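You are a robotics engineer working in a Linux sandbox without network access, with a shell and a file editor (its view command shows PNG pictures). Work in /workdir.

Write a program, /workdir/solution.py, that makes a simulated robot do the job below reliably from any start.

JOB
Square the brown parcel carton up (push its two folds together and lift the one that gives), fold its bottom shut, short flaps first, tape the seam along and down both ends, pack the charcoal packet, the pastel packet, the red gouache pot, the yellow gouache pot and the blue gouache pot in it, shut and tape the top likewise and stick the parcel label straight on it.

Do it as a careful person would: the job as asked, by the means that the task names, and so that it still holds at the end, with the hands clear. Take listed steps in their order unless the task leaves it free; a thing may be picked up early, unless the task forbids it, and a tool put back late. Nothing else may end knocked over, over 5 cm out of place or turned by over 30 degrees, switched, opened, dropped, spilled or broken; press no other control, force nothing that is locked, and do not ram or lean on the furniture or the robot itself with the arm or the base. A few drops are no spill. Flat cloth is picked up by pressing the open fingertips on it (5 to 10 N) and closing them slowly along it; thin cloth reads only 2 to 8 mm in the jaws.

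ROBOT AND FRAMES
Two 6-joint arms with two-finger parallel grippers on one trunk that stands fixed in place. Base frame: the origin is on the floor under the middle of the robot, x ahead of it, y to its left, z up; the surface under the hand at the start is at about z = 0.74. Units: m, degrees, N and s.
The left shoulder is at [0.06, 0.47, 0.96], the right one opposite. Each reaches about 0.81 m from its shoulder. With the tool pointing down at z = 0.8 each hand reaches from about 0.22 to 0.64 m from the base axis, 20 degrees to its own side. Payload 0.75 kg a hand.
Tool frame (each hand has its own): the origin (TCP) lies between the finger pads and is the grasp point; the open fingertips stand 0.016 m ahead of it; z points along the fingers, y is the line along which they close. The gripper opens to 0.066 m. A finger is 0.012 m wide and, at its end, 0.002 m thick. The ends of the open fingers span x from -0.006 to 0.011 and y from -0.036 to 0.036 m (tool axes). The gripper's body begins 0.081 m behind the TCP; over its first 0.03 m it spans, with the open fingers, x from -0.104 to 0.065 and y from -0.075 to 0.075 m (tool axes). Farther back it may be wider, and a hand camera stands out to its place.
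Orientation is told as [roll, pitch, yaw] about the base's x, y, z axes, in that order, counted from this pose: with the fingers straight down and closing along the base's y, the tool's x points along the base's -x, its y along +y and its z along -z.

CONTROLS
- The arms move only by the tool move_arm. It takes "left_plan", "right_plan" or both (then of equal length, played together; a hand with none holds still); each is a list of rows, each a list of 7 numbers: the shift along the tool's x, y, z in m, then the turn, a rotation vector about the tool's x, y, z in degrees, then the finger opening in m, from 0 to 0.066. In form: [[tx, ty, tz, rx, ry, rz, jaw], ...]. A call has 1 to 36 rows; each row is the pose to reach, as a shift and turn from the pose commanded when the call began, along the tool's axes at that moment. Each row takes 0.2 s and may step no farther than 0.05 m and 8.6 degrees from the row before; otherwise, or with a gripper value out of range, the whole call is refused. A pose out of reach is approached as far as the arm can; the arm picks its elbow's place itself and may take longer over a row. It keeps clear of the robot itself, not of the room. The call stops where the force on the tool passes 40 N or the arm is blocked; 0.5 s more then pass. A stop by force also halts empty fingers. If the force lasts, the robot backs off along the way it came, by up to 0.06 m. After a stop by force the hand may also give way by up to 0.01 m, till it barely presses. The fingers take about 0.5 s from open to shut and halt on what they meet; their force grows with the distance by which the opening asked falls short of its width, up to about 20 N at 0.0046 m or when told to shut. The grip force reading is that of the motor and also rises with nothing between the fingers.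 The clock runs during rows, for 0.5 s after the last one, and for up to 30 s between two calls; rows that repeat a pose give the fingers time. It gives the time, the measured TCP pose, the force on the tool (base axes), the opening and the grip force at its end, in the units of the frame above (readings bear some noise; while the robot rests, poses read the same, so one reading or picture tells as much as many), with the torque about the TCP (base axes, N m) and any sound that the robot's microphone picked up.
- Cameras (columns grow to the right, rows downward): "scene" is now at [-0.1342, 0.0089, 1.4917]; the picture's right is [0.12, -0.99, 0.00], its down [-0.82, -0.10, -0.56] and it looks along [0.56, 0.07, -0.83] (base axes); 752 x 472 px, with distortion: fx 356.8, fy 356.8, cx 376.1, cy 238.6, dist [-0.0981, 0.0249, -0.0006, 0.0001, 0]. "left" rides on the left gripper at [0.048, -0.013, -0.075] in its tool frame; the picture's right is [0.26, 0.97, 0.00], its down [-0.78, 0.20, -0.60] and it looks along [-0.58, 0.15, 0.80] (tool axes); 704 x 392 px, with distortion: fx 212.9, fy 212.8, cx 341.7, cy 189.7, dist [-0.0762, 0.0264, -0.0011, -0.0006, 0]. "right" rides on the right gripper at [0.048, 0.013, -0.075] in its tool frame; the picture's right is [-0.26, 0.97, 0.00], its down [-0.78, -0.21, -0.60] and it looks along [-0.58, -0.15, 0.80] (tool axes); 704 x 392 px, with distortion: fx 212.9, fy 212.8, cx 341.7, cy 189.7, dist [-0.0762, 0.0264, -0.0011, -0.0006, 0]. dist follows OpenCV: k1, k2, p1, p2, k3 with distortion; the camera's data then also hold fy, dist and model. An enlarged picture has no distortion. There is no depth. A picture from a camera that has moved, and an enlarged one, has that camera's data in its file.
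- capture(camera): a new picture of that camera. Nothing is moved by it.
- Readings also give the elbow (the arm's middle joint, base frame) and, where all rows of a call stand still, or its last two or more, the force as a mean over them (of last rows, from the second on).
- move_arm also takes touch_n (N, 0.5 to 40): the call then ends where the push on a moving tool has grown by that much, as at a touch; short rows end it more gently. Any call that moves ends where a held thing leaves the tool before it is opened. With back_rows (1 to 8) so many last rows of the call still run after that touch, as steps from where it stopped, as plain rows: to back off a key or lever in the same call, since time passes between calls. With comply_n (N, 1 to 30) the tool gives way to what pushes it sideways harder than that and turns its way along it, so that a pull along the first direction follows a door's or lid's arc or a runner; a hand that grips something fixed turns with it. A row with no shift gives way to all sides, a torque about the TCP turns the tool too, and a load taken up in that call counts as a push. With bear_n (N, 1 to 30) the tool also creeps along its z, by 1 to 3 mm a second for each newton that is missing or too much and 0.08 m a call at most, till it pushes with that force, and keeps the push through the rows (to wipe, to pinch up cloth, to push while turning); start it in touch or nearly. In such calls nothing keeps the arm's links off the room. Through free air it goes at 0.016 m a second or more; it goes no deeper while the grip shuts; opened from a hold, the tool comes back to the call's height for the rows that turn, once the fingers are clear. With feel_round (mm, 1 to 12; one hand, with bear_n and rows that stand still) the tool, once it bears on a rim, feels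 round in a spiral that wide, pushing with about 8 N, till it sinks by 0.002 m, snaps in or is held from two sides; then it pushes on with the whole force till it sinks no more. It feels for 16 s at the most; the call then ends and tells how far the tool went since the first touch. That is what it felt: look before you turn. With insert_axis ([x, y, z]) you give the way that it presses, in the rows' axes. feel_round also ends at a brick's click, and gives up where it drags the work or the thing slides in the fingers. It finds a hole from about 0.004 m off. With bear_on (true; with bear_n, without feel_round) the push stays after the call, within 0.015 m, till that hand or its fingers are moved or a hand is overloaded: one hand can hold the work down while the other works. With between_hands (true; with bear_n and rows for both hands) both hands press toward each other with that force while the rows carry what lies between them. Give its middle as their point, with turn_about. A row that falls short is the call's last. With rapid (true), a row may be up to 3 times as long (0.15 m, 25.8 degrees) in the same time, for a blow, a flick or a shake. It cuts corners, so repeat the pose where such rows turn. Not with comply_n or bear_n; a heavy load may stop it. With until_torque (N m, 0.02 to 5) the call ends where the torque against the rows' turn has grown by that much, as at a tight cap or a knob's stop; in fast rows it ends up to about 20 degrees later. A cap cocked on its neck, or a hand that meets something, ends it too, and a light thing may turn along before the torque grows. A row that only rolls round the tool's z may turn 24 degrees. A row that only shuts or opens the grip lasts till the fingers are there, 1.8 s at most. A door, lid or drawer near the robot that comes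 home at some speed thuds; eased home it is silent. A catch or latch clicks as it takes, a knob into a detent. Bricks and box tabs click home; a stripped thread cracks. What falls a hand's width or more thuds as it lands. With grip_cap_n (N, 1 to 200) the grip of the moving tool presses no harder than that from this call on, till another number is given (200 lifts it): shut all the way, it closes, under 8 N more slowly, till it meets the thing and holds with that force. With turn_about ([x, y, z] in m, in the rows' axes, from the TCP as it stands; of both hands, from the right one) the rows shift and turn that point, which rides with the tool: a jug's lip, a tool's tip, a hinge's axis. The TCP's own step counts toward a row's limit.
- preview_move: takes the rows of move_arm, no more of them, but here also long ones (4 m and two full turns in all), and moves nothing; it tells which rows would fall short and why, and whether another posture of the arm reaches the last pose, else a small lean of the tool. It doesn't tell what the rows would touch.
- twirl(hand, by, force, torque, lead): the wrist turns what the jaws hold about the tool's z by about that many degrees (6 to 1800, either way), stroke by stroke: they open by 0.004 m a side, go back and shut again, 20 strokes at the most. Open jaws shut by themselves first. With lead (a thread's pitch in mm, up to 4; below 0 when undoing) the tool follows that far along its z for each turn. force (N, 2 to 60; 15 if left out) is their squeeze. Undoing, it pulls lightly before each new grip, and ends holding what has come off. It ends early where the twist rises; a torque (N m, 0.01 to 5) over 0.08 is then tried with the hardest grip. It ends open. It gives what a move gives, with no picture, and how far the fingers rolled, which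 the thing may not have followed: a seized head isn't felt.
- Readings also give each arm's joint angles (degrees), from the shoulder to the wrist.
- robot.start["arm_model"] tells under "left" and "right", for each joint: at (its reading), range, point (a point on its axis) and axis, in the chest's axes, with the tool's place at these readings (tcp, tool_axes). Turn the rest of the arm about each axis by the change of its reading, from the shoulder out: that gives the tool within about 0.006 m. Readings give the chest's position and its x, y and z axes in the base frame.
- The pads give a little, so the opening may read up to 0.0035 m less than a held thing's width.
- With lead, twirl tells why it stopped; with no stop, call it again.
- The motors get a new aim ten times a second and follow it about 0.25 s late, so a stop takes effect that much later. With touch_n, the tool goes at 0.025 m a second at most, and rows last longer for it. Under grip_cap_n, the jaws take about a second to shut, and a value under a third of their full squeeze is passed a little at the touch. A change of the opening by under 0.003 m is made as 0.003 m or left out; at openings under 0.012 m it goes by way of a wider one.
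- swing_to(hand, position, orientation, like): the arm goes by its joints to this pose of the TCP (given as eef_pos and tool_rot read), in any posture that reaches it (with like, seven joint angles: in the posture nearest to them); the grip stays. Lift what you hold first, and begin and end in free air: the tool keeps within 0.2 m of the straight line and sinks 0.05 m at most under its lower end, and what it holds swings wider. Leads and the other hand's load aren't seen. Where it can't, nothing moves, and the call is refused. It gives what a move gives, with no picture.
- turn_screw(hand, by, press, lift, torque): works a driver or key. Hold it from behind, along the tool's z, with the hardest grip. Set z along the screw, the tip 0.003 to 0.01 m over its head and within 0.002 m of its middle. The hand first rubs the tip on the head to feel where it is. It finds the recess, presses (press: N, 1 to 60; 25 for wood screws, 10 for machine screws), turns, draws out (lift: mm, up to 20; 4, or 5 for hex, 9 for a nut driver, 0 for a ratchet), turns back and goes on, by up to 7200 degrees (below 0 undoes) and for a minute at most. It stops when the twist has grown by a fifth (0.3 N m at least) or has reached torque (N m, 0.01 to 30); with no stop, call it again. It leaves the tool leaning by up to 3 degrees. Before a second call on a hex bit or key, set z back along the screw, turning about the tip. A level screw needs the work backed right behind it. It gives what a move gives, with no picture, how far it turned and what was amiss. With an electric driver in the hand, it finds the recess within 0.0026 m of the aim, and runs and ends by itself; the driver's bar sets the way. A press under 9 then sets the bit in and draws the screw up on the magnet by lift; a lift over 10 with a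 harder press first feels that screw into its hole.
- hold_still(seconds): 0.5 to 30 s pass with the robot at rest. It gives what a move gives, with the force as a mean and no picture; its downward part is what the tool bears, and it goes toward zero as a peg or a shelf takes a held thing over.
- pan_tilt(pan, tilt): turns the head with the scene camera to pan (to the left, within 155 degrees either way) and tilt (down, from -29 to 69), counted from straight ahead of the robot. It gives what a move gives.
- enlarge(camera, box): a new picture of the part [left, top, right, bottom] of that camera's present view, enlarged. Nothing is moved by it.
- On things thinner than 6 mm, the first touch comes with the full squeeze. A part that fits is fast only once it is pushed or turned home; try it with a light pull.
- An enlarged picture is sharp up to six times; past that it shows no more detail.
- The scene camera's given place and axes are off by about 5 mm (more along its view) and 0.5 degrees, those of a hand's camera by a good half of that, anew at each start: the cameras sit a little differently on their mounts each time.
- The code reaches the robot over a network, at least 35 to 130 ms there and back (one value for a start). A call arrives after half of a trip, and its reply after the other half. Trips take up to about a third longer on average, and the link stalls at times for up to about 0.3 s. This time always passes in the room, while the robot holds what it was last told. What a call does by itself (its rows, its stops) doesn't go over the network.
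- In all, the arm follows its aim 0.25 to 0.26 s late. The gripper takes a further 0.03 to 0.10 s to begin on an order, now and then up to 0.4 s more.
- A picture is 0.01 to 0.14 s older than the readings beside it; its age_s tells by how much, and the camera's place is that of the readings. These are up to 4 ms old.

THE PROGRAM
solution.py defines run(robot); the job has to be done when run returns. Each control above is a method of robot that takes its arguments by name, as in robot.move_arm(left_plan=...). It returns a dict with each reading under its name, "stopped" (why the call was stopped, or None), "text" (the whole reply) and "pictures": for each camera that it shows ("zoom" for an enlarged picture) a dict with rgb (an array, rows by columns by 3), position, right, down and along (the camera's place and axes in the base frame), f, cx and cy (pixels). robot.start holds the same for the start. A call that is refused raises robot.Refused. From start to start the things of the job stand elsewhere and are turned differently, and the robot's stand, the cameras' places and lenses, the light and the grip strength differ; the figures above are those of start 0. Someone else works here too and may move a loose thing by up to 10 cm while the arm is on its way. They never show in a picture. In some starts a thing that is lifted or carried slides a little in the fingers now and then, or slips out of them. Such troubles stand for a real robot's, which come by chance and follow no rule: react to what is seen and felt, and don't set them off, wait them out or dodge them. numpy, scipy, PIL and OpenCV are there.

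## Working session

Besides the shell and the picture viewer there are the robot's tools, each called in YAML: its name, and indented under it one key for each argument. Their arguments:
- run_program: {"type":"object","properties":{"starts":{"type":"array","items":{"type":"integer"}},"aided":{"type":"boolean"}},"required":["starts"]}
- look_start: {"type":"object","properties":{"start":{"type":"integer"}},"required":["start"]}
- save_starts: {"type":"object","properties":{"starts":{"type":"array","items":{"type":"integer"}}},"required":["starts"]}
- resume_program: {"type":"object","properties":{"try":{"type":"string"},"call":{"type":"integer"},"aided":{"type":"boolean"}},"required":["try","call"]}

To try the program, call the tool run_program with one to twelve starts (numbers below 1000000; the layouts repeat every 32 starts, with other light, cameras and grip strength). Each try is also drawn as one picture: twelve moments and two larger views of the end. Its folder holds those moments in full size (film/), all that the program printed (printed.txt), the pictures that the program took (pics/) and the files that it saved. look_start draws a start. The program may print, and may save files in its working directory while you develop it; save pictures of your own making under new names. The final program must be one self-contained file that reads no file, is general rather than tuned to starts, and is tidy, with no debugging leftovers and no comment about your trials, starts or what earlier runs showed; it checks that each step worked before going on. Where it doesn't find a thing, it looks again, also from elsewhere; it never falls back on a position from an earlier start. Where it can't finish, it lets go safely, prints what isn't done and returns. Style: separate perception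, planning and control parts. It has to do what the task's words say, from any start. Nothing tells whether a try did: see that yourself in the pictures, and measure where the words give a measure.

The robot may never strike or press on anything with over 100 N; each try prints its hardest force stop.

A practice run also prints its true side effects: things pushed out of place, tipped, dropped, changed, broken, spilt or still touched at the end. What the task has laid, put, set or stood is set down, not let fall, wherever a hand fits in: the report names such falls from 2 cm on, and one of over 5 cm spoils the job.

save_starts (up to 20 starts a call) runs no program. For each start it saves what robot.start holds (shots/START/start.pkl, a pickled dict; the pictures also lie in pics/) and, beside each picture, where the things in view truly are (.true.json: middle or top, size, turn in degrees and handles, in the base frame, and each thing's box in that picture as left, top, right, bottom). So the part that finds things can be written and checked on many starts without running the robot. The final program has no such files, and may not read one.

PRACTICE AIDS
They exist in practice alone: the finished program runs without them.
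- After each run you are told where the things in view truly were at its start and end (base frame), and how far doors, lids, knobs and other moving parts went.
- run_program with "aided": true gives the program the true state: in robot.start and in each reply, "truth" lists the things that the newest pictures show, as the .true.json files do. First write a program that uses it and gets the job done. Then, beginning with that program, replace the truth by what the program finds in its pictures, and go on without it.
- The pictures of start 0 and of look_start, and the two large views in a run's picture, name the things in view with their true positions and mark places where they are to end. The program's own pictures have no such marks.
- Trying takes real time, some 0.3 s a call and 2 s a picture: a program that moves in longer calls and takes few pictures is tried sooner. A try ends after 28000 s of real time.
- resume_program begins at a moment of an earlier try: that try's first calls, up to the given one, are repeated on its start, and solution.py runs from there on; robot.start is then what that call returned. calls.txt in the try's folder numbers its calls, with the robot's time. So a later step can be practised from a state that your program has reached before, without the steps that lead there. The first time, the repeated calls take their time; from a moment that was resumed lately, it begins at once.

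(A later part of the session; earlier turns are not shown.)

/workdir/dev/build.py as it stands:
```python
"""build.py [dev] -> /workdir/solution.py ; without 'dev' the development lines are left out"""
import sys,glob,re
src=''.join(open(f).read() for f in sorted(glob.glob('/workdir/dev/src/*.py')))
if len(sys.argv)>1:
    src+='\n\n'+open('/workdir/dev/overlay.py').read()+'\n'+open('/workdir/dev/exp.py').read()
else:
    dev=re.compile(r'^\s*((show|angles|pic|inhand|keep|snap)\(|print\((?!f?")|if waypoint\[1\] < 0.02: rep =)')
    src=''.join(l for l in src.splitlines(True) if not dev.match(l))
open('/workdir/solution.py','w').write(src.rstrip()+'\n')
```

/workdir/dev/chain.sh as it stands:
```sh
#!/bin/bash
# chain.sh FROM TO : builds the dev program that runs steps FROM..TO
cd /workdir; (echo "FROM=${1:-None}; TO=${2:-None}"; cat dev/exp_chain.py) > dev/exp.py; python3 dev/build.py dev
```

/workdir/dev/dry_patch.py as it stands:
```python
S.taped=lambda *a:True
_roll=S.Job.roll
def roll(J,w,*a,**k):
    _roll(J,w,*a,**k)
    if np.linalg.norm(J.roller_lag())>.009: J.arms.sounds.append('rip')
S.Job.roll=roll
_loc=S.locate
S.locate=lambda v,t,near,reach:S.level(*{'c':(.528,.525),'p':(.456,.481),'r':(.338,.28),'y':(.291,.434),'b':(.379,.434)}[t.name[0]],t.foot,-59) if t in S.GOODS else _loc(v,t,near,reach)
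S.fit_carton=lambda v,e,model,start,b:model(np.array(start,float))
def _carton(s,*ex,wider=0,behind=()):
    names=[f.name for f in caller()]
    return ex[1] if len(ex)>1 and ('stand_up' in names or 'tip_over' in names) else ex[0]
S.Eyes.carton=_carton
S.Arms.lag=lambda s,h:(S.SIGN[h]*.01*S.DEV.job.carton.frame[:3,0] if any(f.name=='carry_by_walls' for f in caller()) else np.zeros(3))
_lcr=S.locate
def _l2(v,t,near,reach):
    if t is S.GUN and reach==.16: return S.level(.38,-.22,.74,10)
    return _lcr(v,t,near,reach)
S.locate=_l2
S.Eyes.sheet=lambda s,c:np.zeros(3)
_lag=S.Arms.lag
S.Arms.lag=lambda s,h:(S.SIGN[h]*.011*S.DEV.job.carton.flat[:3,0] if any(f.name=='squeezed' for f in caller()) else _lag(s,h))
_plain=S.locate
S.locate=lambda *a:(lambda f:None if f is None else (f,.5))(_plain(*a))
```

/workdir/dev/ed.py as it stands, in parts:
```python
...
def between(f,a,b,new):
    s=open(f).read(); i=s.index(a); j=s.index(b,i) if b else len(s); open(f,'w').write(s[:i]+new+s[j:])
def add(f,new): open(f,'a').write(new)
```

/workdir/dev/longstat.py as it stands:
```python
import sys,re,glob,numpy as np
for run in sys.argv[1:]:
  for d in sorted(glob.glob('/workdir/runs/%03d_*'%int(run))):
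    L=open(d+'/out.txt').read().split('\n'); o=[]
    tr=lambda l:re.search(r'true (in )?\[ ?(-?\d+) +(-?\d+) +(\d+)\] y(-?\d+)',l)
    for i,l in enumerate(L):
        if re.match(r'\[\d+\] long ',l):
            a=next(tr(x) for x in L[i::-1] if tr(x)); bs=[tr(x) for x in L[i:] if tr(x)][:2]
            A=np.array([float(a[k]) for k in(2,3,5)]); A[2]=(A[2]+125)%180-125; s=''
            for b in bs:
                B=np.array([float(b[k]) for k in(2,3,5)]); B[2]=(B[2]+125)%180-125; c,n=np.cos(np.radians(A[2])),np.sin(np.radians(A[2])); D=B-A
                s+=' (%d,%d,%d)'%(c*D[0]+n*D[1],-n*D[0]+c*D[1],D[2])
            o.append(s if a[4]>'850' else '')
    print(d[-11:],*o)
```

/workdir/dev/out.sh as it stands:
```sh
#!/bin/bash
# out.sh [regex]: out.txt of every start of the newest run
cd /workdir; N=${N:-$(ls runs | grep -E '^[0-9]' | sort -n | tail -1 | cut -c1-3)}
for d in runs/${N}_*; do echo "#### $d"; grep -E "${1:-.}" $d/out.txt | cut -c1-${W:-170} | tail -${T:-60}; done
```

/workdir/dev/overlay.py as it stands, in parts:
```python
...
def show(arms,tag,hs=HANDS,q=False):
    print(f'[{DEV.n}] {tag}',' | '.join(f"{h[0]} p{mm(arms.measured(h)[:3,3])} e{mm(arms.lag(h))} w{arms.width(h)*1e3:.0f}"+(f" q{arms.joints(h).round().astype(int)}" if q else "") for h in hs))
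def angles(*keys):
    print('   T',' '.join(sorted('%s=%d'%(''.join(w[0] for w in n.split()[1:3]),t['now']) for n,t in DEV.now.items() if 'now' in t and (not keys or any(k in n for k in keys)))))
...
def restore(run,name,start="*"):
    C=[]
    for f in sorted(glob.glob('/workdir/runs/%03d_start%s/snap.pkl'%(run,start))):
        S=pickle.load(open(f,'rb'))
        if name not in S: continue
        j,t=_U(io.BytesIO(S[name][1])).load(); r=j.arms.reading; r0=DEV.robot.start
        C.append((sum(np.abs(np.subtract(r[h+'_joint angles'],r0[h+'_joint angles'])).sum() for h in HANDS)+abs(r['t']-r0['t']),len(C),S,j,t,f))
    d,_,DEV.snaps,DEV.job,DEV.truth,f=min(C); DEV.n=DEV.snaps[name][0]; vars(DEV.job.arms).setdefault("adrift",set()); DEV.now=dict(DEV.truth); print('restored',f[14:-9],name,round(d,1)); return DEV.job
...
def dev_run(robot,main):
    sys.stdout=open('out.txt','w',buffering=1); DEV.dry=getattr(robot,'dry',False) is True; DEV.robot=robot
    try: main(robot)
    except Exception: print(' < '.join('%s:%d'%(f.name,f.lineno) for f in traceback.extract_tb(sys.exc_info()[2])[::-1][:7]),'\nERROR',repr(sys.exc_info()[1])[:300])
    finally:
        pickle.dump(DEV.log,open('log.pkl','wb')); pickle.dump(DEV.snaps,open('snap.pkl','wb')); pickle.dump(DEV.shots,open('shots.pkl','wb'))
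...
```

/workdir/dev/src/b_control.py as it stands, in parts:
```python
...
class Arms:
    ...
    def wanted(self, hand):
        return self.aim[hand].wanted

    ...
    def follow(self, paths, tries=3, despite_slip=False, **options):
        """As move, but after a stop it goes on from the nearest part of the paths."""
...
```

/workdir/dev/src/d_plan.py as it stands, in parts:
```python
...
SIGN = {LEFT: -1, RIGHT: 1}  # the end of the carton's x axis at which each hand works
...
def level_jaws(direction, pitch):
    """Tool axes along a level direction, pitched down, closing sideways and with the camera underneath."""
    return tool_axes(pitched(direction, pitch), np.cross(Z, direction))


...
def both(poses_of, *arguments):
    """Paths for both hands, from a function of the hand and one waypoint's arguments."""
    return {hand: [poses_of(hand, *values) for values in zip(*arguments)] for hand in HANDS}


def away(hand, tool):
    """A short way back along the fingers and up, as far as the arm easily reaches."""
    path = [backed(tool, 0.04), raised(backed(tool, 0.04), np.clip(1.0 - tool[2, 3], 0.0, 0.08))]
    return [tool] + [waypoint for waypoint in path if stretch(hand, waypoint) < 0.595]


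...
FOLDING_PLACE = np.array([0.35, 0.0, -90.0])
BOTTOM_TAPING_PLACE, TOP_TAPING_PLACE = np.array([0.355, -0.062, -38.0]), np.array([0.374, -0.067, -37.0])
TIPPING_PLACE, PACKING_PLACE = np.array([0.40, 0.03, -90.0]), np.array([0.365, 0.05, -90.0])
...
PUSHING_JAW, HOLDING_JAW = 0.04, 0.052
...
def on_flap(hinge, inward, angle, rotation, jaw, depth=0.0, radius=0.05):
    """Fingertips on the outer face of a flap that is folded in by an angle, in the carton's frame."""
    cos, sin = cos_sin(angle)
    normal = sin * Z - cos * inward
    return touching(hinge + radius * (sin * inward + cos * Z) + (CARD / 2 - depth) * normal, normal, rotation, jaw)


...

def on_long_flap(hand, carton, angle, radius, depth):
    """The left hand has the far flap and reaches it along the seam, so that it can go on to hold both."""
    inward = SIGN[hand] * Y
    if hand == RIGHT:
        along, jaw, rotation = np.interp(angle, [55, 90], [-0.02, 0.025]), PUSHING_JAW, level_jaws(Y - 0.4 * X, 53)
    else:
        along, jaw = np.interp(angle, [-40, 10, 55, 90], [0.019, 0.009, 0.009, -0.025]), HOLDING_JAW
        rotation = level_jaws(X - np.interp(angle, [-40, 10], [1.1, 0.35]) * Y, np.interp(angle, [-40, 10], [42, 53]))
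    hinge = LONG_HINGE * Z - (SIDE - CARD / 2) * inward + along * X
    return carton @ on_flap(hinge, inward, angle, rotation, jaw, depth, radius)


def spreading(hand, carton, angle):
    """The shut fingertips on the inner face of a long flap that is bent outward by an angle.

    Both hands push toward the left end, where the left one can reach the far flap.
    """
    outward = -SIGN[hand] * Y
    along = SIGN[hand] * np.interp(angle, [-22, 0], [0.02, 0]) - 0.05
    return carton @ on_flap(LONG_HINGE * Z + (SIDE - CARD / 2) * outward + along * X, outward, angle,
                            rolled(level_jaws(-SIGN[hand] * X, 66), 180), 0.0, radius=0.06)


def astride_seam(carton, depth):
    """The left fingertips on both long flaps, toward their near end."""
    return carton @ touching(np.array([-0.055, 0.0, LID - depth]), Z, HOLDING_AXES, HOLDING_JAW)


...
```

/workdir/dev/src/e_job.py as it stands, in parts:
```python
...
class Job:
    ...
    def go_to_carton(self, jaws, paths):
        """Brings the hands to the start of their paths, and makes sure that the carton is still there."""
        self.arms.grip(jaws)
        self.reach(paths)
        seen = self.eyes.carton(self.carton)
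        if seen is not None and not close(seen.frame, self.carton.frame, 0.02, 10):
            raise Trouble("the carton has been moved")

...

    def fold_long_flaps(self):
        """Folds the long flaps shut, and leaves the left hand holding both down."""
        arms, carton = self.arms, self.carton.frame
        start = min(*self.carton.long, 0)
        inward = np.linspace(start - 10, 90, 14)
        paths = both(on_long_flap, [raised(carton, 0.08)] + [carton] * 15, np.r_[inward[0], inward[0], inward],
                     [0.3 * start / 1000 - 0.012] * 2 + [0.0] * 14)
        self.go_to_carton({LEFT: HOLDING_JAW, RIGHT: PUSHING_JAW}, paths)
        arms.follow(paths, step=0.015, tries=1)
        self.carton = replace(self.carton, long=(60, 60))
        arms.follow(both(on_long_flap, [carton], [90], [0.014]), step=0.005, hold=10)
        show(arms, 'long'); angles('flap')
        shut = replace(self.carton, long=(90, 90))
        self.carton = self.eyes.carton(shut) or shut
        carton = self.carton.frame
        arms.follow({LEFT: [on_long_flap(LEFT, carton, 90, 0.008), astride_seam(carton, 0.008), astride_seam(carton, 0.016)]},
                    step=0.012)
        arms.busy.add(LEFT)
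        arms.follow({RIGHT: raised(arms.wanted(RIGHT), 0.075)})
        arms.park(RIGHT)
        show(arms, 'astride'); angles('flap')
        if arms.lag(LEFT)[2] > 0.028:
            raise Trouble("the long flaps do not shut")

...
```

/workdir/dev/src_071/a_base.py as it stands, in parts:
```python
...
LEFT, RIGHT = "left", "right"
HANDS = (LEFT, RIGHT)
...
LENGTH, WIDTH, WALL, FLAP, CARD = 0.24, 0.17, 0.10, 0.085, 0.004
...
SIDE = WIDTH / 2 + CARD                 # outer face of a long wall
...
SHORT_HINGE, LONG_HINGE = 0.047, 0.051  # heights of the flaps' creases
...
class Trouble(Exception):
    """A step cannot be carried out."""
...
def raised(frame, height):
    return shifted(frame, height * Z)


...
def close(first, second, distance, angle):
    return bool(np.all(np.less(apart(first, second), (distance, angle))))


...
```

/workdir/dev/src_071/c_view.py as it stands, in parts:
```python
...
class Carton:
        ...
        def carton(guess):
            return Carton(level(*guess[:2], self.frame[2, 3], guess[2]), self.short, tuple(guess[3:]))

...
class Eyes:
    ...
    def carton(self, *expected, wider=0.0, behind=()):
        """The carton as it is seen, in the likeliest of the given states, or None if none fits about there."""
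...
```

resume_program:
  try: "076_start17"
  call: 144
  aided: true

```text
start 17: the program ran to its end; ended at 376 s after 21 calls; force stops 0; side effects: wj carton is still touched; wj carton back bottom is still touched; wj carton front bottom is still touched; picture: runs/077_start17/film.png
truly, at the start (base frame, m): brown parcel carton middle [0.39, 0.138, 0.742], turned -90.0 degrees; charcoal packet middle [0.534, 0.363, 0.76], turned -114.0 degrees; brown parcel carton inside top [0.345, 0.138, 0.828], turned -90.0 degrees; pastel packet middle [0.456, 0.398, 0.759], turned -114.0 degrees; red gouache pot middle [0.288, 0.424, 0.774], turned -114.0 degrees; yellow gouache pot middle [0.325, 0.506, 0.774], turned -114.0 degrees; blue gouache pot middle [0.374, 0.435, 0.774], turned -114.0 degrees; parcel label middle [0.434, -0.412, 0.815], turned -90.0 degrees; brown parcel carton back bottom flap middle [0.296, -0.032, 0.752], turned to 0.0 degrees (shut 90.0, open 0.0); brown parcel carton front bottom flap middle [0.296, 0.138, 0.742], turned to 0.0 degrees (shut 90.0, open 0.0); brown parcel carton left bottom flap middle [0.3, 0.173, 0.749], turned to 0.0 degrees (shut 90.0, open 0.0); brown parcel carton back wall middle [0.39, -0.032, 0.752], turned to 178.0 degrees (shut 90.0, open 0.0); brown parcel carton left wall middle [0.39, 0.173, 0.749], turned to 2.0 degrees (shut 90.0, open 0.0); brown parcel carton back top flap middle [0.484, -0.032, 0.752], turned to 0.0 degrees (shut 90.0, open 0.0); brown parcel carton front top flap middle [0.484, 0.138, 0.742], turned to 0.0 degrees (shut 90.0, open 0.0); brown parcel carton left top flap middle [0.48, 0.173, 0.749], turned to 0.0 degrees (shut 90.0, open 0.0)
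truly, at the end (base frame, m): brown parcel carton middle [0.345, -0.069, 0.876], turned -31.0 degrees; charcoal packet middle [0.534, 0.363, 0.76], turned -114.0 degrees; pastel packet middle [0.456, 0.398, 0.759], turned -114.0 degrees; red gouache pot middle [0.288, 0.424, 0.774], turned -114.0 degrees; yellow gouache pot middle [0.325, 0.506, 0.774], turned -114.0 degrees; blue gouache pot middle [0.374, 0.435, 0.774], turned -114.0 degrees; parcel label middle [0.434, -0.412, 0.815], turned -90.0 degrees; brown parcel carton front bottom flap middle [0.346, -0.068, 0.97], turned to 2.2 degrees (shut 90.0, open 0.0); brown parcel carton left bottom flap middle [0.322, 0.049, 0.92], turned to 94.2 degrees (shut 90.0, open 0.0); brown parcel carton back bottom flap middle [0.408, 0.045, 0.927], turned to 90.4 degrees (shut 90.0, open 0.0); brown parcel carton right bottom flap middle [0.455, -0.036, 0.921], turned to 93.3 degrees (shut 90.0, open 0.0); brown parcel carton left wall middle [0.284, 0.07, 0.876], turned to 91.9 degrees (shut 90.0, open 0.0); brown parcel carton back wall middle [0.431, 0.082, 0.876], turned to 88.1 degrees (shut 90.0, open 0.0); brown parcel carton right wall middle [0.492, -0.057, 0.876], turned to 91.9 degrees (shut 90.0, open 0.0); brown parcel carton front top flap middle [0.346, -0.069, 0.783], turned to 0.3 degrees (shut 90.0, open 0.0); brown parcel carton left top flap middle [0.284, 0.07, 0.787], turned to 0.0 degrees (shut 90.0, open 0.0)
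truly, parts that move: brown parcel carton back bottom flap turns from 90 (shut) to 0 (open) degrees: 0 at the start, 0 to 90.4 on the way, 90.4 at the end; brown parcel carton front bottom flap turns from 90 (shut) to 0 (open) degrees: 0 at the start, 0 to 15 on the way, 2.2 at the end; brown parcel carton left bottom flap turns from 90 (shut) to 0 (open) degrees: 0 at the start, -1.1 to 155.3 on the way, 94.2 at the end; brown parcel carton back wall turns from 90 (shut) to 0 (open) degrees: 178 at the start, 88 to 178 on the way, 88.1 at the end; brown parcel carton left wall turns from 90 (shut) to 0 (open) degrees: 2 at the start, 2 to 92 on the way, 91.9 at the end; brown parcel carton back top flap turns from 90 (shut) to 0 (open) degrees: 0 at the start, -0.6 to 7 on the way, 7 at the end; brown parcel carton front top flap turns from 90 (shut) to 0 (open) degrees: 0 at the start, -0.2 to 3.7 on the way, 0.3 at the end; brown parcel carton left top flap turns from 90 (shut) to 0 (open) degrees: 0 at the start, 0 to 0 on the way, 0 at the end
```

```bash
cd /workdir; dev/out.sh
```

```text
#### runs/077_start17
restored 076_start17 pre 0.9
   seen Carton [354 -55] -33 [-0.  0.] 0.98 0.9 0.05 | true [356 -57 876] y-34
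seen-true [1 1]
151 0 3 d [0 4] 0 eL [ 1  2 -1] eR [-1  1  2] bb=2 fb=0 ft=0 lb=94 rb=93
152 10 3 d [4 4] -2 eL [2 7 1] eR [-1  1  2] bb=9 fb=3 ft=0 lb=94 rb=93
153 20 3 d [4 1] -3 eL [ 4 13  2] eR [-1  1  2] bb=15 fb=7 ft=0 lb=94 rb=93
154 31 3 d [ 6 -1] -4 eL [ 7 17  2] eR [-1  1  2] bb=24 fb=10 ft=0 lb=94 rb=93
155 43 3 d [ 7 -1] -4 eL [ 7 14  5] eR [-1  1  2] bb=38 fb=8 ft=3 lb=94 rb=93
156 55 3 d [ 6 -1] -4 eL [5 8 7] eR [-1  1  1] bb=53 fb=6 ft=3 lb=94 rb=93
157 55 15 d [ 5 10] -4 eL [3 5 9] eR [ 0 -2 -2] bb=59 bt=3 fb=7 lb=94 rb=93
158 55 28 d [ 5 17] -4 eL [4 7 8] eR [ 0 -2  0] bb=61 bt=7 fb=15 lb=94 rb=93
159 55 41 d [ 6 38] -6 eL [3 7 8] eR [-1 -3  0] bb=48 fb=7 ft=0 lb=94 rb=93
160 55 55 d [ 7 52] -6 eL [3 8 8] eR [-1 -3  0] bb=53 fb=8 ft=0 lb=94 rb=93
161 66 66 d [ 5 62] -3 eL [5 9 7] eR [-1 -3 -1] bb=68 fb=7 ft=0 lb=94 rb=93
162 78 78 d [ 1 68] 1 eL [5 6 7] eR [-1 -2  1] bb=80 fb=4 ft=0 lb=94 rb=93
163 90 90 d [-2 71] 3 eL [4 4 8] eR [-1  0  3] bb=90 fb=3 ft=0 lb=94 rb=93
164 90 90 d [-2 71] 3 eL [ 3  3 11] eR [0 0 4] bb=90 fb=2 ft=0 lb=94 rb=93
   seen Carton [387   9] -30 [90. 90.] 0.86 0.98 0.01 | true [388   7 876] y-31
```

```bash
cd /workdir; sed -i "s/o.append(s if a\[4\]>'850' else '')/o.append(('B' if a[4]>'850' else 'T')+s)/" dev/longstat.py; python3 dev/longstat.py 68 69 70 73 | sed 's/B ([^)]*) ([^)]*)//' | cut -c1-90 | paste - - | column -t -s$'\t'
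python3 - <<'EOF'
s=open('/workdir/dev/exp_fold.py').read()
open('/workdir/dev/exp_fold.py','w').write(s)
EOF
(echo "FROM=(76,'pre'); PLAN=[(0,.062,0,3,.03,0),(20,.062,.010,3,.03,0),(55,.06,.008,3,.03,0),(88,.05,.006,3,.03,0),(45,.045,-.004,3,.03,0),(0,.005,-.012,3,.03,0),(0,-.015,-.006,3,.06,0),(0,-.015,.010,20,.06,.003),(0,-.015,.006,55,.058,.003),(0,-.015,-.002,90,.058,.003),(0,-.015,-.012,90,.058,.014),(0,.02,-.012,90,.058,.014),(35,.055,0,90,.058,.014),(90,.044,.008,90,.058,.014),(90,.044,.014,90,.058,.014)]"; cat dev/exp_fold.py) > dev/exp.py; python3 dev/build.py dev
```

```text
bash: column: command not found
```

resume_program:
  try: "076_start17"
  call: 144
  aided: true

```text
start 17: the program ran to its end; ended at 398 s after 43 calls; force stops 0; side effects: wj carton back bottom is still touched; wj carton front bottom is still touched; picture: runs/078_start17/film.png
truly, at the start (base frame, m): brown parcel carton middle [0.39, 0.138, 0.742], turned -90.0 degrees; charcoal packet middle [0.534, 0.363, 0.76], turned -114.0 degrees; brown parcel carton inside top [0.345, 0.138, 0.828], turned -90.0 degrees; pastel packet middle [0.456, 0.398, 0.759], turned -114.0 degrees; red gouache pot middle [0.288, 0.424, 0.774], turned -114.0 degrees; yellow gouache pot middle [0.325, 0.506, 0.774], turned -114.0 degrees; blue gouache pot middle [0.374, 0.435, 0.774], turned -114.0 degrees; parcel label middle [0.434, -0.412, 0.815], turned -90.0 degrees; brown parcel carton back bottom flap middle [0.296, -0.032, 0.752], turned to 0.0 degrees (shut 90.0, open 0.0); brown parcel carton front bottom flap middle [0.296, 0.138, 0.742], turned to 0.0 degrees (shut 90.0, open 0.0); brown parcel carton left bottom flap middle [0.3, 0.173, 0.749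], turned to 0.0 degrees (shut 90.0, open 0.0); brown parcel carton back wall middle [0.39, -0.032, 0.752], turned to 178.0 degrees (shut 90.0, open 0.0); brown parcel carton left wall middle [0.39, 0.173, 0.749], turned to 2.0 degrees (shut 90.0, open 0.0); brown parcel carton back top flap middle [0.484, -0.032, 0.752], turned to 0.0 degrees (shut 90.0, open 0.0); brown parcel carton front top flap middle [0.484, 0.138, 0.742], turned to 0.0 degrees (shut 90.0, open 0.0); brown parcel carton left top flap middle [0.48, 0.173, 0.749], turned to 0.0 degrees (shut 90.0, open 0.0)
truly, at the end (base frame, m): brown parcel carton middle [0.349, -0.145, 0.876], turned -26.0 degrees; charcoal packet middle [0.534, 0.363, 0.76], turned -114.0 degrees; brown parcel carton inside top [0.387, -0.067, 0.921], turned -26.0 degrees; pastel packet middle [0.456, 0.398, 0.759], turned -114.0 degrees; red gouache pot middle [0.288, 0.424, 0.774], turned -114.0 degrees; yellow gouache pot middle [0.325, 0.506, 0.774], turned -114.0 degrees; blue gouache pot middle [0.374, 0.435, 0.774], turned -114.0 degrees; parcel label middle [0.434, -0.412, 0.815], turned -90.0 degrees; brown parcel carton front bottom flap middle [0.368, -0.106, 0.927], turned to 90.4 degrees (shut 90.0, open 0.0); brown parcel carton back bottom flap middle [0.4, -0.025, 0.927], turned to 89.8 degrees (shut 90.0, open 0.0); brown parcel carton left bottom flap middle [0.314, -0.03, 0.92], turned to 94.3 degrees (shut 90.0, open 0.0); brown parcel carton right bottom flap middle [0.454, -0.102, 0.921], turned to 93.5 degrees (shut 90.0, open 0.0); brown parcel carton back wall middle [0.419, 0.013, 0.876], turned to 87.9 degrees (shut 90.0, open 0.0); brown parcel carton left wall middle [0.275, -0.012, 0.876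], turned to 92.1 degrees (shut 90.0, open 0.0); brown parcel carton front top flap middle [0.348, -0.145, 0.783], turned to -0.2 degrees (shut 90.0, open 0.0); brown parcel carton left top flap middle [0.275, -0.012, 0.787], turned to 0.0 degrees (shut 90.0, open 0.0)
truly, parts that move: brown parcel carton back bottom flap turns from 90 (shut) to 0 (open) degrees: 0 at the start, 0 to 89.8 on the way, 89.8 at the end; brown parcel carton front bottom flap turns from 90 (shut) to 0 (open) degrees: 0 at the start, 0 to 90.4 on the way, 90.4 at the end; brown parcel carton left bottom flap turns from 90 (shut) to 0 (open) degrees: 0 at the start, 0 to 94.4 on the way, 94.3 at the end; brown parcel carton back wall turns from 90 (shut) to 0 (open) degrees: 178 at the start, 87.9 to 178 on the way, 87.9 at the end; brown parcel carton left wall turns from 90 (shut) to 0 (open) degrees: 2 at the start, 2 to 92.1 on the way, 92.1 at the end; brown parcel carton back top flap turns from 90 (shut) to 0 (open) degrees: 0 at the start, -0.5 to 1.8 on the way, 1.8 at the end; brown parcel carton front top flap turns from 90 (shut) to 0 (open) degrees: 0 at the start, -0.3 to 3.1 on the way, -0.2 at the end; brown parcel carton left top flap turns from 90 (shut) to 0 (open) degrees: 0 at the start, 0 to 0 on the way, 0 at the end
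```

```bash
cd /workdir; dev/out.sh
```

```text
#### runs/078_start17
restored 076_start17 pre 0.9
   seen Carton [354 -55] -33 [-1.  0.] 0.98 0.9 0.05 | true [356 -57 876] y-34
seen-true [1 1]
151 0 3 d [0 1] 0 eL [ 1  2 -2] eR [-1 -1  0] bb=1 fb=0 ft=0 lb=94 rb=93
152 10 3 d [2 2] -2 eL [2 6 1] eR [-1  0 -1] bb=9 fb=3 ft=0 lb=94 rb=93
153 20 3 d [4 1] -3 eL [ 4 13  2] eR [-1  0 -1] bb=15 fb=7 ft=0 lb=94 rb=93
154 31 3 d [ 6 -1] -4 eL [ 7 17  2] eR [-1  0 -1] bb=23 fb=9 ft=0 lb=94 rb=93
155 43 3 d [ 7 -1] -4 eL [ 7 16  2] eR [-1  0 -1] bb=38 fb=8 ft=3 lb=94 rb=93
156 55 3 d [ 7 -1] -4 eL [5 7 6] eR [-1  1 -1] bb=52 fb=6 ft=2 lb=94 rb=93
157 66 3 d [ 6 -1] -4 eL [4 6 8] eR [-1  0 -1] bb=63 fb=5 ft=1 lb=94 rb=93
158 77 3 d [-1  1] -2 eL [4 5 8] eR [-1  0  0] bb=74 bt=0 fb=3 lb=94 rb=93
159 88 3 d [-10   3] -1 eL [ 4  2 10] eR [-1  1  0] bb=83 bt=0 fb=2 lb=94 rb=93
160 77 3 d [-12   2] 1 eL [3 0 6] eR [-1  1  0] bb=74 bt=0 fb=2 lb=94 rb=93
161 66 3 d [-9  3] 1 eL [ 1 -2  3] eR [-1  1  0] bb=65 fb=1 ft=0 lb=94 rb=93
162 55 3 d [-8  3] 0 eL [2 0 2] eR [-1  1  0] bb=53 fb=1 ft=0 lb=94 rb=93
163 45 3 d [-9  4] 1 eL [ 0  0 -1] eR [-1  2  0] bb=43 fb=1 ft=0 lb=94 rb=93
164 33 3 d [-9  4] 1 eL [ 0  1 -2] eR [-1  2  0] bb=41 fb=1 ft=0 lb=94 rb=93
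165 22 3 d [-9  4] 1 eL [0 0 0] eR [-2  2  0] bb=41 fb=1 ft=0 lb=94 rb=93
166 11 3 d [-8  4] 1 eL [-2  0  1] eR [-2  2  1] bb=41 bt=0 fb=1 lb=94 rb=93
167 0 3 d [-8  4] 1 eL [-2  0  0] eR [-2  2  1] bb=41 bt=0 fb=1 lb=94 rb=93
168 0 3 d [-8  4] 1 eL [-2  1  2] eR [-2  1 -1] bb=41 bt=0 fb=1 lb=94 rb=93
169 0 11 d [-6  3] 0 eL [0 6 1] eR [ 0 -2  0] bb=41 bt=0 fb=8 lb=94 rb=93
170 0 20 d [-3  1] 0 eL [ 3 12  1] eR [ 1 -4  0] bb=41 bt=0 fb=17 lb=94 rb=93
171 0 31 d [-3  1] -1 eL [ 4 10  1] eR [ 0 -4  1] bb=41 bt=0 fb=30 lb=94 rb=93
172 0 43 d [-4  4] -2 eL [ 4 11  1] eR [ 0 -4  2] bb=41 bt=0 fb=39 lb=94 rb=93
173 0 55 d [-4  4] -2 eL [ 4 10  1] eR [ 0 -3  3] bb=41 bt=0 fb=50 lb=94 rb=93
174 0 66 d [10  5] -1 eL [ 4 10  1] eR [-1 -2  4] bb=41 bt=1 fb=60 lb=94 rb=93
175 0 78 d [19  6] 5 eL [3 7 1] eR [-3  0  7] bb=41 bt=1 fb=71 lb=94 rb=93
176 0 90 d [33  7] 8 eL [1 3 0] eR [-3  2  8] bb=41 bt=1 fb=82 lb=94 rb=93
177 0 90 d [35  9] 8 eL [ 1  1 -2] eR [-1  5 12] bb=41 bt=1 fb=90 lb=94 rb=93
178 0 90 d [35  9] 8 eL [ 1  2 -2] eR [-1  5 12] bb=41 fb=90 ft=0 lb=94 rb=93
179 11 90 d [35  9] 8 eL [ 0  0 -2] eR [-1  5 12] bb=41 fb=90 ft=0 lb=94 rb=93
180 23 90 d [35  9] 8 eL [1 0 0] eR [-1  5 12] bb=41 fb=90 ft=0 lb=94 rb=93
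181 35 90 d [35  9] 8 eL [0 0 1] eR [-1  5 12] bb=41 fb=90 ft=0 lb=94 rb=93
182 48 90 d [35  9] 8 eL [2 2 3] eR [-1  5 12] bb=48 fb=90 ft=0 lb=94 rb=93
183 62 90 d [35  9] 8 eL [2 3 4] eR [-1  5 12] bb=61 fb=90 ft=0 lb=94 rb=93
184 76 90 d [35  9] 8 eL [4 3 7] eR [-1  5 12] bb=74 fb=90 ft=0 lb=94 rb=93
185 90 90 d [35  9] 8 eL [ 3  1 10] eR [-1  5 12] bb=86 fb=90 ft=0 lb=94 rb=93
186 90 90 d [35  9] 8 eL [ 3  0 12] eR [-1  4 12] bb=89 fb=90 ft=0 lb=94 rb=93
   seen Carton [382 -64] -26 [90. 90.] 0.85 0.99 0.01 | true [384 -66 876] y-26
```

```bash
cd /workdir; python3 dev/longstat.py 68 69 70 73 | sed 's/B ([^)]*) ([^)]*)//' | cut -c1-70 | paste - - ; grep -h -A1 " long l" runs/070*/out.txt | grep " T " | head -30 | cut -c1-60 | paste - - -
```

```text
/068_start1  T (0,14,-2) (0,14,-2)	068_start15  T (-1,8,-1) (0,8,-1)
068_start32  T (0,9,-1) (0,9,-1)	068_start35  T (2,15,1) (2,15,1)
068_start38  T (0,9,-1) (0,8,-1)	068_start40 B (0,-10,0)
068_start41  T (0,10,-1) (1,9,-1)	068_start42  T (0,14,0) (0,12,0)
068_start43 	068_start44  T (0,4,-1) (0,4,-1)
069_start33  T (1,9,0) (1,8,0)	069_start34  T (1,11,-2) (1,11,-2)
069_start36  T (0,7,0) (0,7,0)	069_start37  T (1,12,0) (2,11,0)
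069_start39 	069_start40 
069_start43  T (-1,10,-1) (0,9,-1)	069_start45  T (0,11,-1) (0,9,-1)
069_start46  T (0,13,-1) (0,13,-1)	069_start74  T (0,8,-1) (0,8,-1) T (0,0,0) (-3,-13,-1) T (-2,0,0) (-4,
070_start39  T (1,10,-1) (1,10,-1)	070_start40  T (0,13,-1) (0,12,-1)
070_start46  T (2,18,-1) (2,18,-1)	070_start47  T (0,3,-2) (0,2,-2)
070_start64  T (1,15,-1) (1,15,-1)	070_start67  T (0,9,-1) (0,9,-1)
070_start70  T (1,12,0) (2,11,0)	070_start73  T (0,7,0) (0,7,0)
070_start74  T (0,8,-1) (1,7,-1)	070_start76  T (0,7,-1) (0,7,-1)
073_start17 	073_start18 
073_start23  T (0,7,-1) (0,7,-1)	
   T bb=90 bt=0 fb=90 ft=0 lb=94 rb=93	   T bb=90 bt=90 fb=90 ft=90 lt=90 rt=90	   T bb=90 bt=0 fb=90 lb=95 rb=93
   T bb=90 bt=90 fb=90 ft=90 lt=90 rt=92	   T bb=90 bt=1 fb=90 lb=95 rb=95	   T bb=90 bt=90 fb=90 ft=90 lt=90 rt=90
   T bb=90 bt=0 fb=90 lb=94 rb=93	   T bb=90 bt=90 fb=90 ft=90 lt=90 rt=90	   T bb=90 bt=1 fb=90 lb=95 rb=95
   T bb=90 bt=90 fb=90 ft=90 lt=90 rt=95	   T bb=90 bt=0 fb=90 lb=95 rb=94	   T bb=90 bt=90 fb=90 ft=90 lt=90 rt=90
   T bb=90 bt=1 fb=90 lb=95 rb=93	   T bb=90 bt=90 fb=90 ft=90 lt=90 rt=90	   T bb=78 bt=0 fb=90 ft=3 lb=92 rb=96
   T bb=90 bt=90 fb=90 ft=90 lt=90 rt=90	   T bb=90 bt=0 fb=90 lb=95 rb=93	   T bb=90 bt=90 fb=90 ft=90 lt=90 rt=90
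   T bb=82 bt=0 fb=90 lb=93 rb=92	   T bb=90 bt=90 fb=90 ft=90 lt=90 rt=90	
```

```bash
cd /workdir; python3 - <<'EOF'
import sys; sys.path.insert(0,'/workdir/dev')
from ed import *
between(P,'def on_long_flap(','def spreading(','''def on_long_flap(hand, carton, angle, radius, depth, along=0.025):
    """The left hand has the far flap and reaches it along the seam, so that it can go on to hold both."""
    inward = SIGN[hand] * Y
    jaw, rotation = PUSHING_JAW, level_jaws(Y - 0.4 * X, 53)
    if hand == LEFT:
        jaw = HOLDING_JAW
        rotation = level_jaws(X - np.interp(angle, [-40, 10], [1.1, 0.35]) * Y, np.interp(angle, [-40, 10], [42, 53]))
    hinge = LONG_HINGE * Z - (SIDE - CARD / 2) * inward + along * X
    return carton @ on_flap(hinge, inward, angle, rotation, jaw, depth, radius)


def folding_long_flaps(carton):
    """Paths on which each hand in turn folds its flap, while the other keeps the light carton from sliding away.

    The far flap springs half way back, and is pressed down again once the near one is shut.
    """
    start = min(*carton.long, 0) - 10
    gap, on_wall, opposite, nearer = 0.0003 * start - 0.009, -0.015, 0.053, -0.025
    propping, shut = (3, 0.03 if carton.long[0] < 20 else on_wall, 0.0), (90, 0.058, 0.014)
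    stations = [((start, 0.062, gap, opposite), (start, 0.05, gap)),
                ((start, 0.062, 0.0, opposite), (start, 0.05, 0.0)),
                ((0, 0.062, 0.0, opposite), propping),
                ((20, 0.058, 0.01, opposite), propping),
                ((55, 0.046, 0.008, opposite), propping),
                ((88, 0.042, 0.006, opposite), propping),
                ((45, 0.04, -0.004, opposite), propping),
                ((0, 0.005, -0.014, opposite), propping),
                ((0, on_wall, -0.006, opposite), (3, 0.06, 0.0)),
                ((0, on_wall, 0.01, opposite), (20, 0.06, 0.003)),
                ((0, on_wall, 0.006, opposite), (55, 0.058, 0.003)),
                ((0, on_wall, -0.002, opposite), (90, 0.058, 0.003)),
                ((0, on_wall, -0.014, opposite), shut),
                ((0, 0.03, -0.01, nearer), shut),
                ((35, 0.05, 0.0, nearer), shut),
                ((90, 0.044, 0.008, nearer), shut),
                ((90, 0.044, 0.014, nearer), shut)]
    counts = [int(np.abs(np.subtract(a[0][0], b[0][0]) + np.subtract(a[1][0], b[1][0]))) for a, b in zip(stations, stations[1:])]
    return stations


''')
s=open(P).read()
a=s.index("    counts = [int(np.abs"); b=s.index("def spreading(")
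s=s[:a]+'''    paths = {}
    for hand, own in zip(HANDS, zip(*stations)):
        waypoints = np.vstack([np.linspace(first, second, 3, endpoint=False) for first, second in zip(own, own[1:])] + [own[-1]])
        path = [on_long_flap(hand, carton.frame, *waypoint) for waypoint in waypoints]
        paths[hand] = [raised(path[0], 0.08)] + path
    return paths


'''+s[b:]
open(P,'w').write(s)
between(J,'    def fold_long_flaps(self):','        arms.busy.add(LEFT)\n        arms.follow({RIGHT: raised(arms.wanted(RIGHT), 0.075)})','''    def fold_long_flaps(self):
        """Folds the long flaps shut, and leaves the left hand holding both down."""
        arms, paths = self.arms, folding_long_flaps(self.carton)
        self.go_to_carton({LEFT: HOLDING_JAW, RIGHT: PUSHING_JAW}, paths)
        self.carton = replace(self.carton, long=(60, 60))
        arms.follow(paths, step=0.015, tries=1, hold=6)
        show(arms, 'long'); angles('flap')
        seen = self.eyes.carton(replace(self.carton, long=(90, 90)))
        if seen is None or not close(seen.frame, self.carton.frame, 0.03, 12):
            raise Trouble("the carton has slid away under the hands")
        self.carton, carton = seen, seen.frame
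        arms.follow({LEFT: [raised(arms.wanted(LEFT), 0.006), astride_seam(carton, 0.008), astride_seam(carton, 0.016)]},
                    step=0.012)
''')
EOF
grep -n "HANDS *=" dev/src/a_base.py; grep -n -A12 "def fold_long_flaps" dev/src/e_job.py | tail -4; grep -h -A2 " long l" runs/0{68,69,70}*/out.txt | grep -c seen; grep -h -A2 " long l" runs/0{68,69,70}*/out.txt | grep seen | awk '{for(i=1;i<=NF;i++) if($i=="|") print $(i-3),$(i-2),$(i-1)}' | sort | sed -n '1,3p;$p'; grep -h -A2 " long l" runs/0{68,69,70}*/out.txt | grep seen | awk '{for(i=1;i<=NF;i++) if($i=="|") print $(i-2),$(i-1)}' | sort | head -3
```

```text
24:HANDS = (LEFT, RIGHT)
407-            raise Trouble("the carton has slid away under the hands")
408-        self.carton, carton = seen, seen.frame
409-        arms.follow({LEFT: [raised(arms.wanted(LEFT), 0.006), astride_seam(carton, 0.008), astride_seam(carton, 0.016)]},
410-                    step=0.012)
60
0.79 0.88 0.06
0.79 0.95 0.02
0.8 0.87 0.07
0.9 0.94 0.01
0.75 0.02
0.76 0.02
0.76 0.02
```

```bash
cd /workdir; sed -i 's/BOTTOM_TAPING_PLACE, TOP_TAPING_PLACE = np.array(\[0.355, -0.062, -38.0\]), np.array(\[0.374, -0.067, -37.0\])/BOTTOM_TAPING_PLACE, TOP_TAPING_PLACE = np.array([0.352, -0.066, -37.0]), np.array([0.374, -0.067, -37.0])/' dev/src/d_plan.py; dev/chain.sh; cd dev; LAB='.38 -.44' LY=-7 python3 dry.py '!|TROUBLE|Error|ERROR|== s' | grep -v 'SNAG\|q3min 49\|apart\|over deck\|body z' | cut -c1-170 | tail -40; cd ..; sed -n 1,60p dev/dry.py | head -80 | cut -c1-200 | grep -n "apart\|deck" 
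```

```text
== s1 @26 t=0.0
== s2 @38 t=0.0
== s3 @75 t=0.0
== s4 @88 t=0.0
   ! left glides 5 mm from carton in carry_by_walls:2066 self.park()
   ! right glides 16 mm from carton in tape:2333 self.move_gun(off_carton(carton, self.held_gun_frame()) + [b
== s5 @216 t=0.0
== s6 @249 t=0.0
== s7 @261 t=0.0
   ! left glides 19 mm from carton in go_to_carton:1858 self.reach(paths)
   ! right glides 19 mm from carton in go_to_carton:1858 self.reach(paths)
== s8 @268 t=0.0
== s9 @285 t=0.0
== s10 @302 t=0.0
== s11 @317 t=0.0
== s12 @332 t=0.0
== s13 @346 t=0.0
== s14 @477 t=0.0
== s15 @503 t=0.0
== s16 @521 t=0.0
== s17 @540 t=0.0
 t 1167
1:"""offline kinematic dry run of solution.py: perception returns what is expected; warns of jumps, stretched arms, table/deck/hand-hand contact"""
```

```bash
cd /workdir; cat dev/dry.py | cut -c1-260; cd dev;  LAB='.38 -.44' LY=-7 python3 dry.py '!|TROUBLE|Error|ERROR|== s' | grep 'fold_long\|carry_by' | cut -c1-200
```

```text
"""offline kinematic dry run of solution.py: perception returns what is expected; warns of jumps, stretched arms, table/deck/hand-hand contact"""
import sys,os,pickle,re,traceback,numpy as np
sys.path.insert(0,'/workdir'); os.makedirs('/tmp/dry',exist_ok=True); os.chdir('/tmp/dry'); sys.dont_write_bytecode=True
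import solution as S
from scipy.spatial import ConvexHull
class Fake:
    dry=True
    class Refused(Exception): pass
    start=pickle.load(open('/workdir/shots/3/start.pkl','rb'))
    def __getattr__(s,name):
        def f(**kw):
            if name in('capture','enlarge'): p=s.start['pictures']; return dict(stopped=None,pictures={**p,'zoom':p['scene']})
            for k in('left_plan','right_plan'):
                if k in kw: assert len(kw[k])<=36; W.t+=.2*len(kw[k])/(1+('left_plan' in kw and 'right_plan' in kw))
            W.t+=.6+kw.get('seconds',0); return dict(stopped=None)
        return f
class W: t=0; seen=set(); world={}; width={}
A=S.Arms
A.measured=(lambda o:lambda s,h:s.aim[h].wanted if hasattr(s,'aim') else o(s,h))(A.measured)
A.joints=(lambda o:lambda s,h:s.aim[h].joints if hasattr(s,'aim') else o(s,h))(A.joints)
def _lag(J):
    C=J.carton.frame; r=S.place(S.invert(C)@J.arms.wanted('right')@S.invert(J.grip),S.ROLLER); dz=S.LID+.012-r[2]; du=S.END+.012-abs(r[0])
    return C[:3,:3]@(np.zeros(3) if min(dz,du)<0 else dz*S.Z if dz<du else du*np.sign(r[0])*S.X)
S.Job.roller_lag=_lag
A.feel_down=lambda s,*a,**k:False
S.Eyes.sight_fingertips=lambda s,h:2; S.Eyes.update_calibration=lambda s:0
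S.refine=lambda f,start,steps:np.array(start,float); S.agreement=lambda *a:(1,1,0)
S.Room.around=lambda s,p:.02
def caller(): return [f for f in traceback.extract_stack() if f.filename.endswith('solution.py')]
def _locate(v,t,near,reach):
    R=S.DEV.job.gun_rest
    if t is S.LABEL: return S.level(*map(float,os.environ.get('LAB','.42 -.46').split()),t.foot,float(os.environ.get('LY',0)))
    if t is S.GUN and R is not None and np.linalg.norm(R[:2,3]-near)<.002: return R
    return S.level(*near,t.foot,-90 if t is S.FLAT_CARTON else 0)
S.locate=_locate
A.width=(lambda o:lambda s,h:o(s,h) if not hasattr(s,'jaw') else s.jaw[h] or {'gun':.022,'pack':.043,'lab':.0005}.get(next((k for f in caller()[::-1] for k in('gun','pack','lab') if k in f.name),0),.004))(A.width)
if os.path.exists('/workdir/dev/dry_patch.py'): exec(open('/workdir/dev/dry_patch.py').read())
def warn(kind,msg):
    w=[f for f in caller() if f.name not in('roll','move_gun','stroke','hover','look_again','_send','move','follow','glide','travel','reach','run','dev_run','park')][-1]
    if (kind,w.lineno) not in W.seen: W.seen.add((kind,w.lineno)); print(f'   ! {msg} in {w.name}:{w.lineno} {w.line[:60]}')
BODY=[S.block((-.03,.03),(-.075,.075),(-.16,-.081)),S.block((-.104,0),(-.025,.025),(-.12,-.081)),S.block((0,.065),(-.02,.02),(-.11,-.07))]
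def cloud(T): return np.vstack([S.place(T,b) for b in BODY])
def dense(B): return np.vstack([(B[:,None]*w+B[None]*(1-w)).reshape(-1,3) for w in(.5,.25,.1)])
HC=np.vstack([dense(b) for b in BODY])
def arm_cloud(h,q,w):
    T,p,_=S.chain(h,q); F=np.array([[x,sd*(w/2+.012),z] for x in(-.008,.012) for sd in(-1,1) for z in np.arange(-.08,.017,.016)])
    L=np.vstack([np.linspace(a,b,12) for a,b in((p[2],p[4]),(p[4],S.backed(T,.15)[:3,3]))])
    out=[S.place(T,HC),S.place(T,F),L-.03*S.Z]
    if h=='right' and s_load(h): out+=[S.place(T@S.invert(S.DEV.job.grip),dense(b[::3])) for b in S.GUN_BULK]
    return np.vstack(out)
def s_load(h): return getattr(S.DEV.job,'grip',None) is not None
def gap(P,solids):
    g=9
    for B in solids:
        E=np.array([B[4]-B[0],B[2]-B[0],B[1]-B[0]]); n=np.linalg.norm(E,axis=1); L=(P-B[0])@(E/n[:,None]).T
        g=min(g,np.linalg.norm(np.maximum(np.maximum(-L,L-n),0),axis=1).min())
    return g
_send=A._send
def send(s,aims,opt):
    for h,a in aims.items():
        Q=np.array([x.joints for x in a]); j=abs(np.diff(Q,axis=0)).max()
        if j>22: warn('j'+h,f'{h} jump {j:.0f}')
        if Q[:,2].min()<50: warn('q'+h,f'{h} q3min {Q[:,2].min():.0f}')
        P=np.vstack([cloud(x.wanted) for x in a])
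        if P[:,2].min()<.765: warn('t'+h,f'{h} body z {P[:,2].min():.3f}')
        if h=='right' and s_load(h):
            G=np.vstack([S.place(x.wanted@S.invert(S.DEV.job.grip),dense(b[::3])) for x in a for b in S.GUN_BULK]); z=G[G[:,0]<.19,2].min(initial=1)
            if z<.85: warn('g',f'gun over deck z {z:.3f}')
        if P[P[:,0]<.19,2].min(initial=1)<.845: warn('d'+h,f'{h} over deck z {P[P[:,0]<.19,2].min():.3f}')
    C=getattr(S.DEV.job,'carton',None)
    if isinstance(C,S.Carton) and any(f.name=='glide' or f.name=='move_gun' and not any(g.name=='stroke' for g in caller()) for f in caller()):
        for h,a in aims.items():
            g=min(gap(arm_cloud(h,x.joints,s.jaw[h]),C.solids()) for x in a[1:])
            if g<.02: warn('c'+h,f'{h} glides {g*1e3:.0f} mm from carton')
    n=max(map(len,aims.values())); g=9
    for i in range(n):
        T=[aims[h][min(i,len(aims[h])-1)].wanted if h in aims else s.aim[h].wanted for h in S.HANDS]
        if np.linalg.norm(T[0][:3,3]-T[1][:3,3])<.4:
            for a,b in((0,1),(1,0)):
                P=S.place(S.invert(T[b]),np.vstack([S.place(T[a],(x[:,None]*w+x[None]*(1-w)).reshape(-1,3)) for x in BODY for w in(.5,.25)]))
                for B in BODY: g=min(g,np.linalg.norm(np.maximum(np.maximum(B.min(0)-P,P-B.max(0)),0),axis=1).min())
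    if g<.02: warn('h',f'hands {g*1e3:.0f} mm apart')
    return _send(s,aims,opt)
A._send=send
S.show=S.angles=lambda *a,**k:None
S.run(Fake()); sys.stdout=sys.__stdout__; print(''.join(l for l in open('out.txt') if re.search(sys.argv[1] if sys.argv[1:] else '!|ERROR|<|==',l)),'t',round(W.t))
   ! left q3min 49 in carry_by_flaps:2040 arms.follow(both(round_short_flap, frames[-1:], [90], [10], 
   ! right q3min 49 in carry_by_flaps:2040 arms.follow(both(round_short_flap, frames[-1:], [90], [10], 
   ! left q3min 49 in carry_by_flaps:2041 self.park()
   ! right q3min 49 in carry_by_flaps:2041 self.park()
   ! left glides 5 mm from carton in carry_by_walls:2066 self.park()
   ! hands 14 mm apart in fold_long_flaps:2175 arms.follow({LEFT: [raised(arms.wanted(LEFT), 0.006), astrid
```

```bash
cd /workdir; cat dev/dry_patch.py | cut -c1-240
```

```text
S.taped=lambda *a:True
_roll=S.Job.roll
def roll(J,w,*a,**k):
    _roll(J,w,*a,**k)
    if np.linalg.norm(J.roller_lag())>.009: J.arms.sounds.append('rip')
S.Job.roll=roll
_loc=S.locate
S.locate=lambda v,t,near,reach:S.level(*{'c':(.528,.525),'p':(.456,.481),'r':(.338,.28),'y':(.291,.434),'b':(.379,.434)}[t.name[0]],t.foot,-59) if t in S.GOODS else _loc(v,t,near,reach)
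S.fit_carton=lambda v,e,model,start,b:model(np.array(start,float))
def _carton(s,*ex,wider=0,behind=()):
    names=[f.name for f in caller()]
    return ex[1] if len(ex)>1 and ('stand_up' in names or 'tip_over' in names) else ex[0]
S.Eyes.carton=_carton
S.Arms.lag=lambda s,h:(S.SIGN[h]*.01*S.DEV.job.carton.frame[:3,0] if any(f.name=='carry_by_walls' for f in caller()) else np.zeros(3))
_lcr=S.locate
def _l2(v,t,near,reach):
    if t is S.GUN and reach==.16: return S.level(.38,-.22,.74,10)
    return _lcr(v,t,near,reach)
S.locate=_l2
S.Eyes.sheet=lambda s,c:np.zeros(3)
_lag=S.Arms.lag
S.Arms.lag=lambda s,h:(S.SIGN[h]*.011*S.DEV.job.carton.flat[:3,0] if any(f.name=='squeezed' for f in caller()) else _lag(s,h))
_plain=S.locate
S.locate=lambda *a:(lambda f:None if f is None else (f,.5))(_plain(*a))
```

```bash
cd /workdir; cat > dev/exp.py <<'EOF'
def main(robot):
    J=restore(76,'pre'); J.fold_long_flaps(); J.eyes.carton(J.carton)
def run(robot): dev_run(robot,main)
EOF
python3 dev/build.py dev
```

```text
(no output)
```

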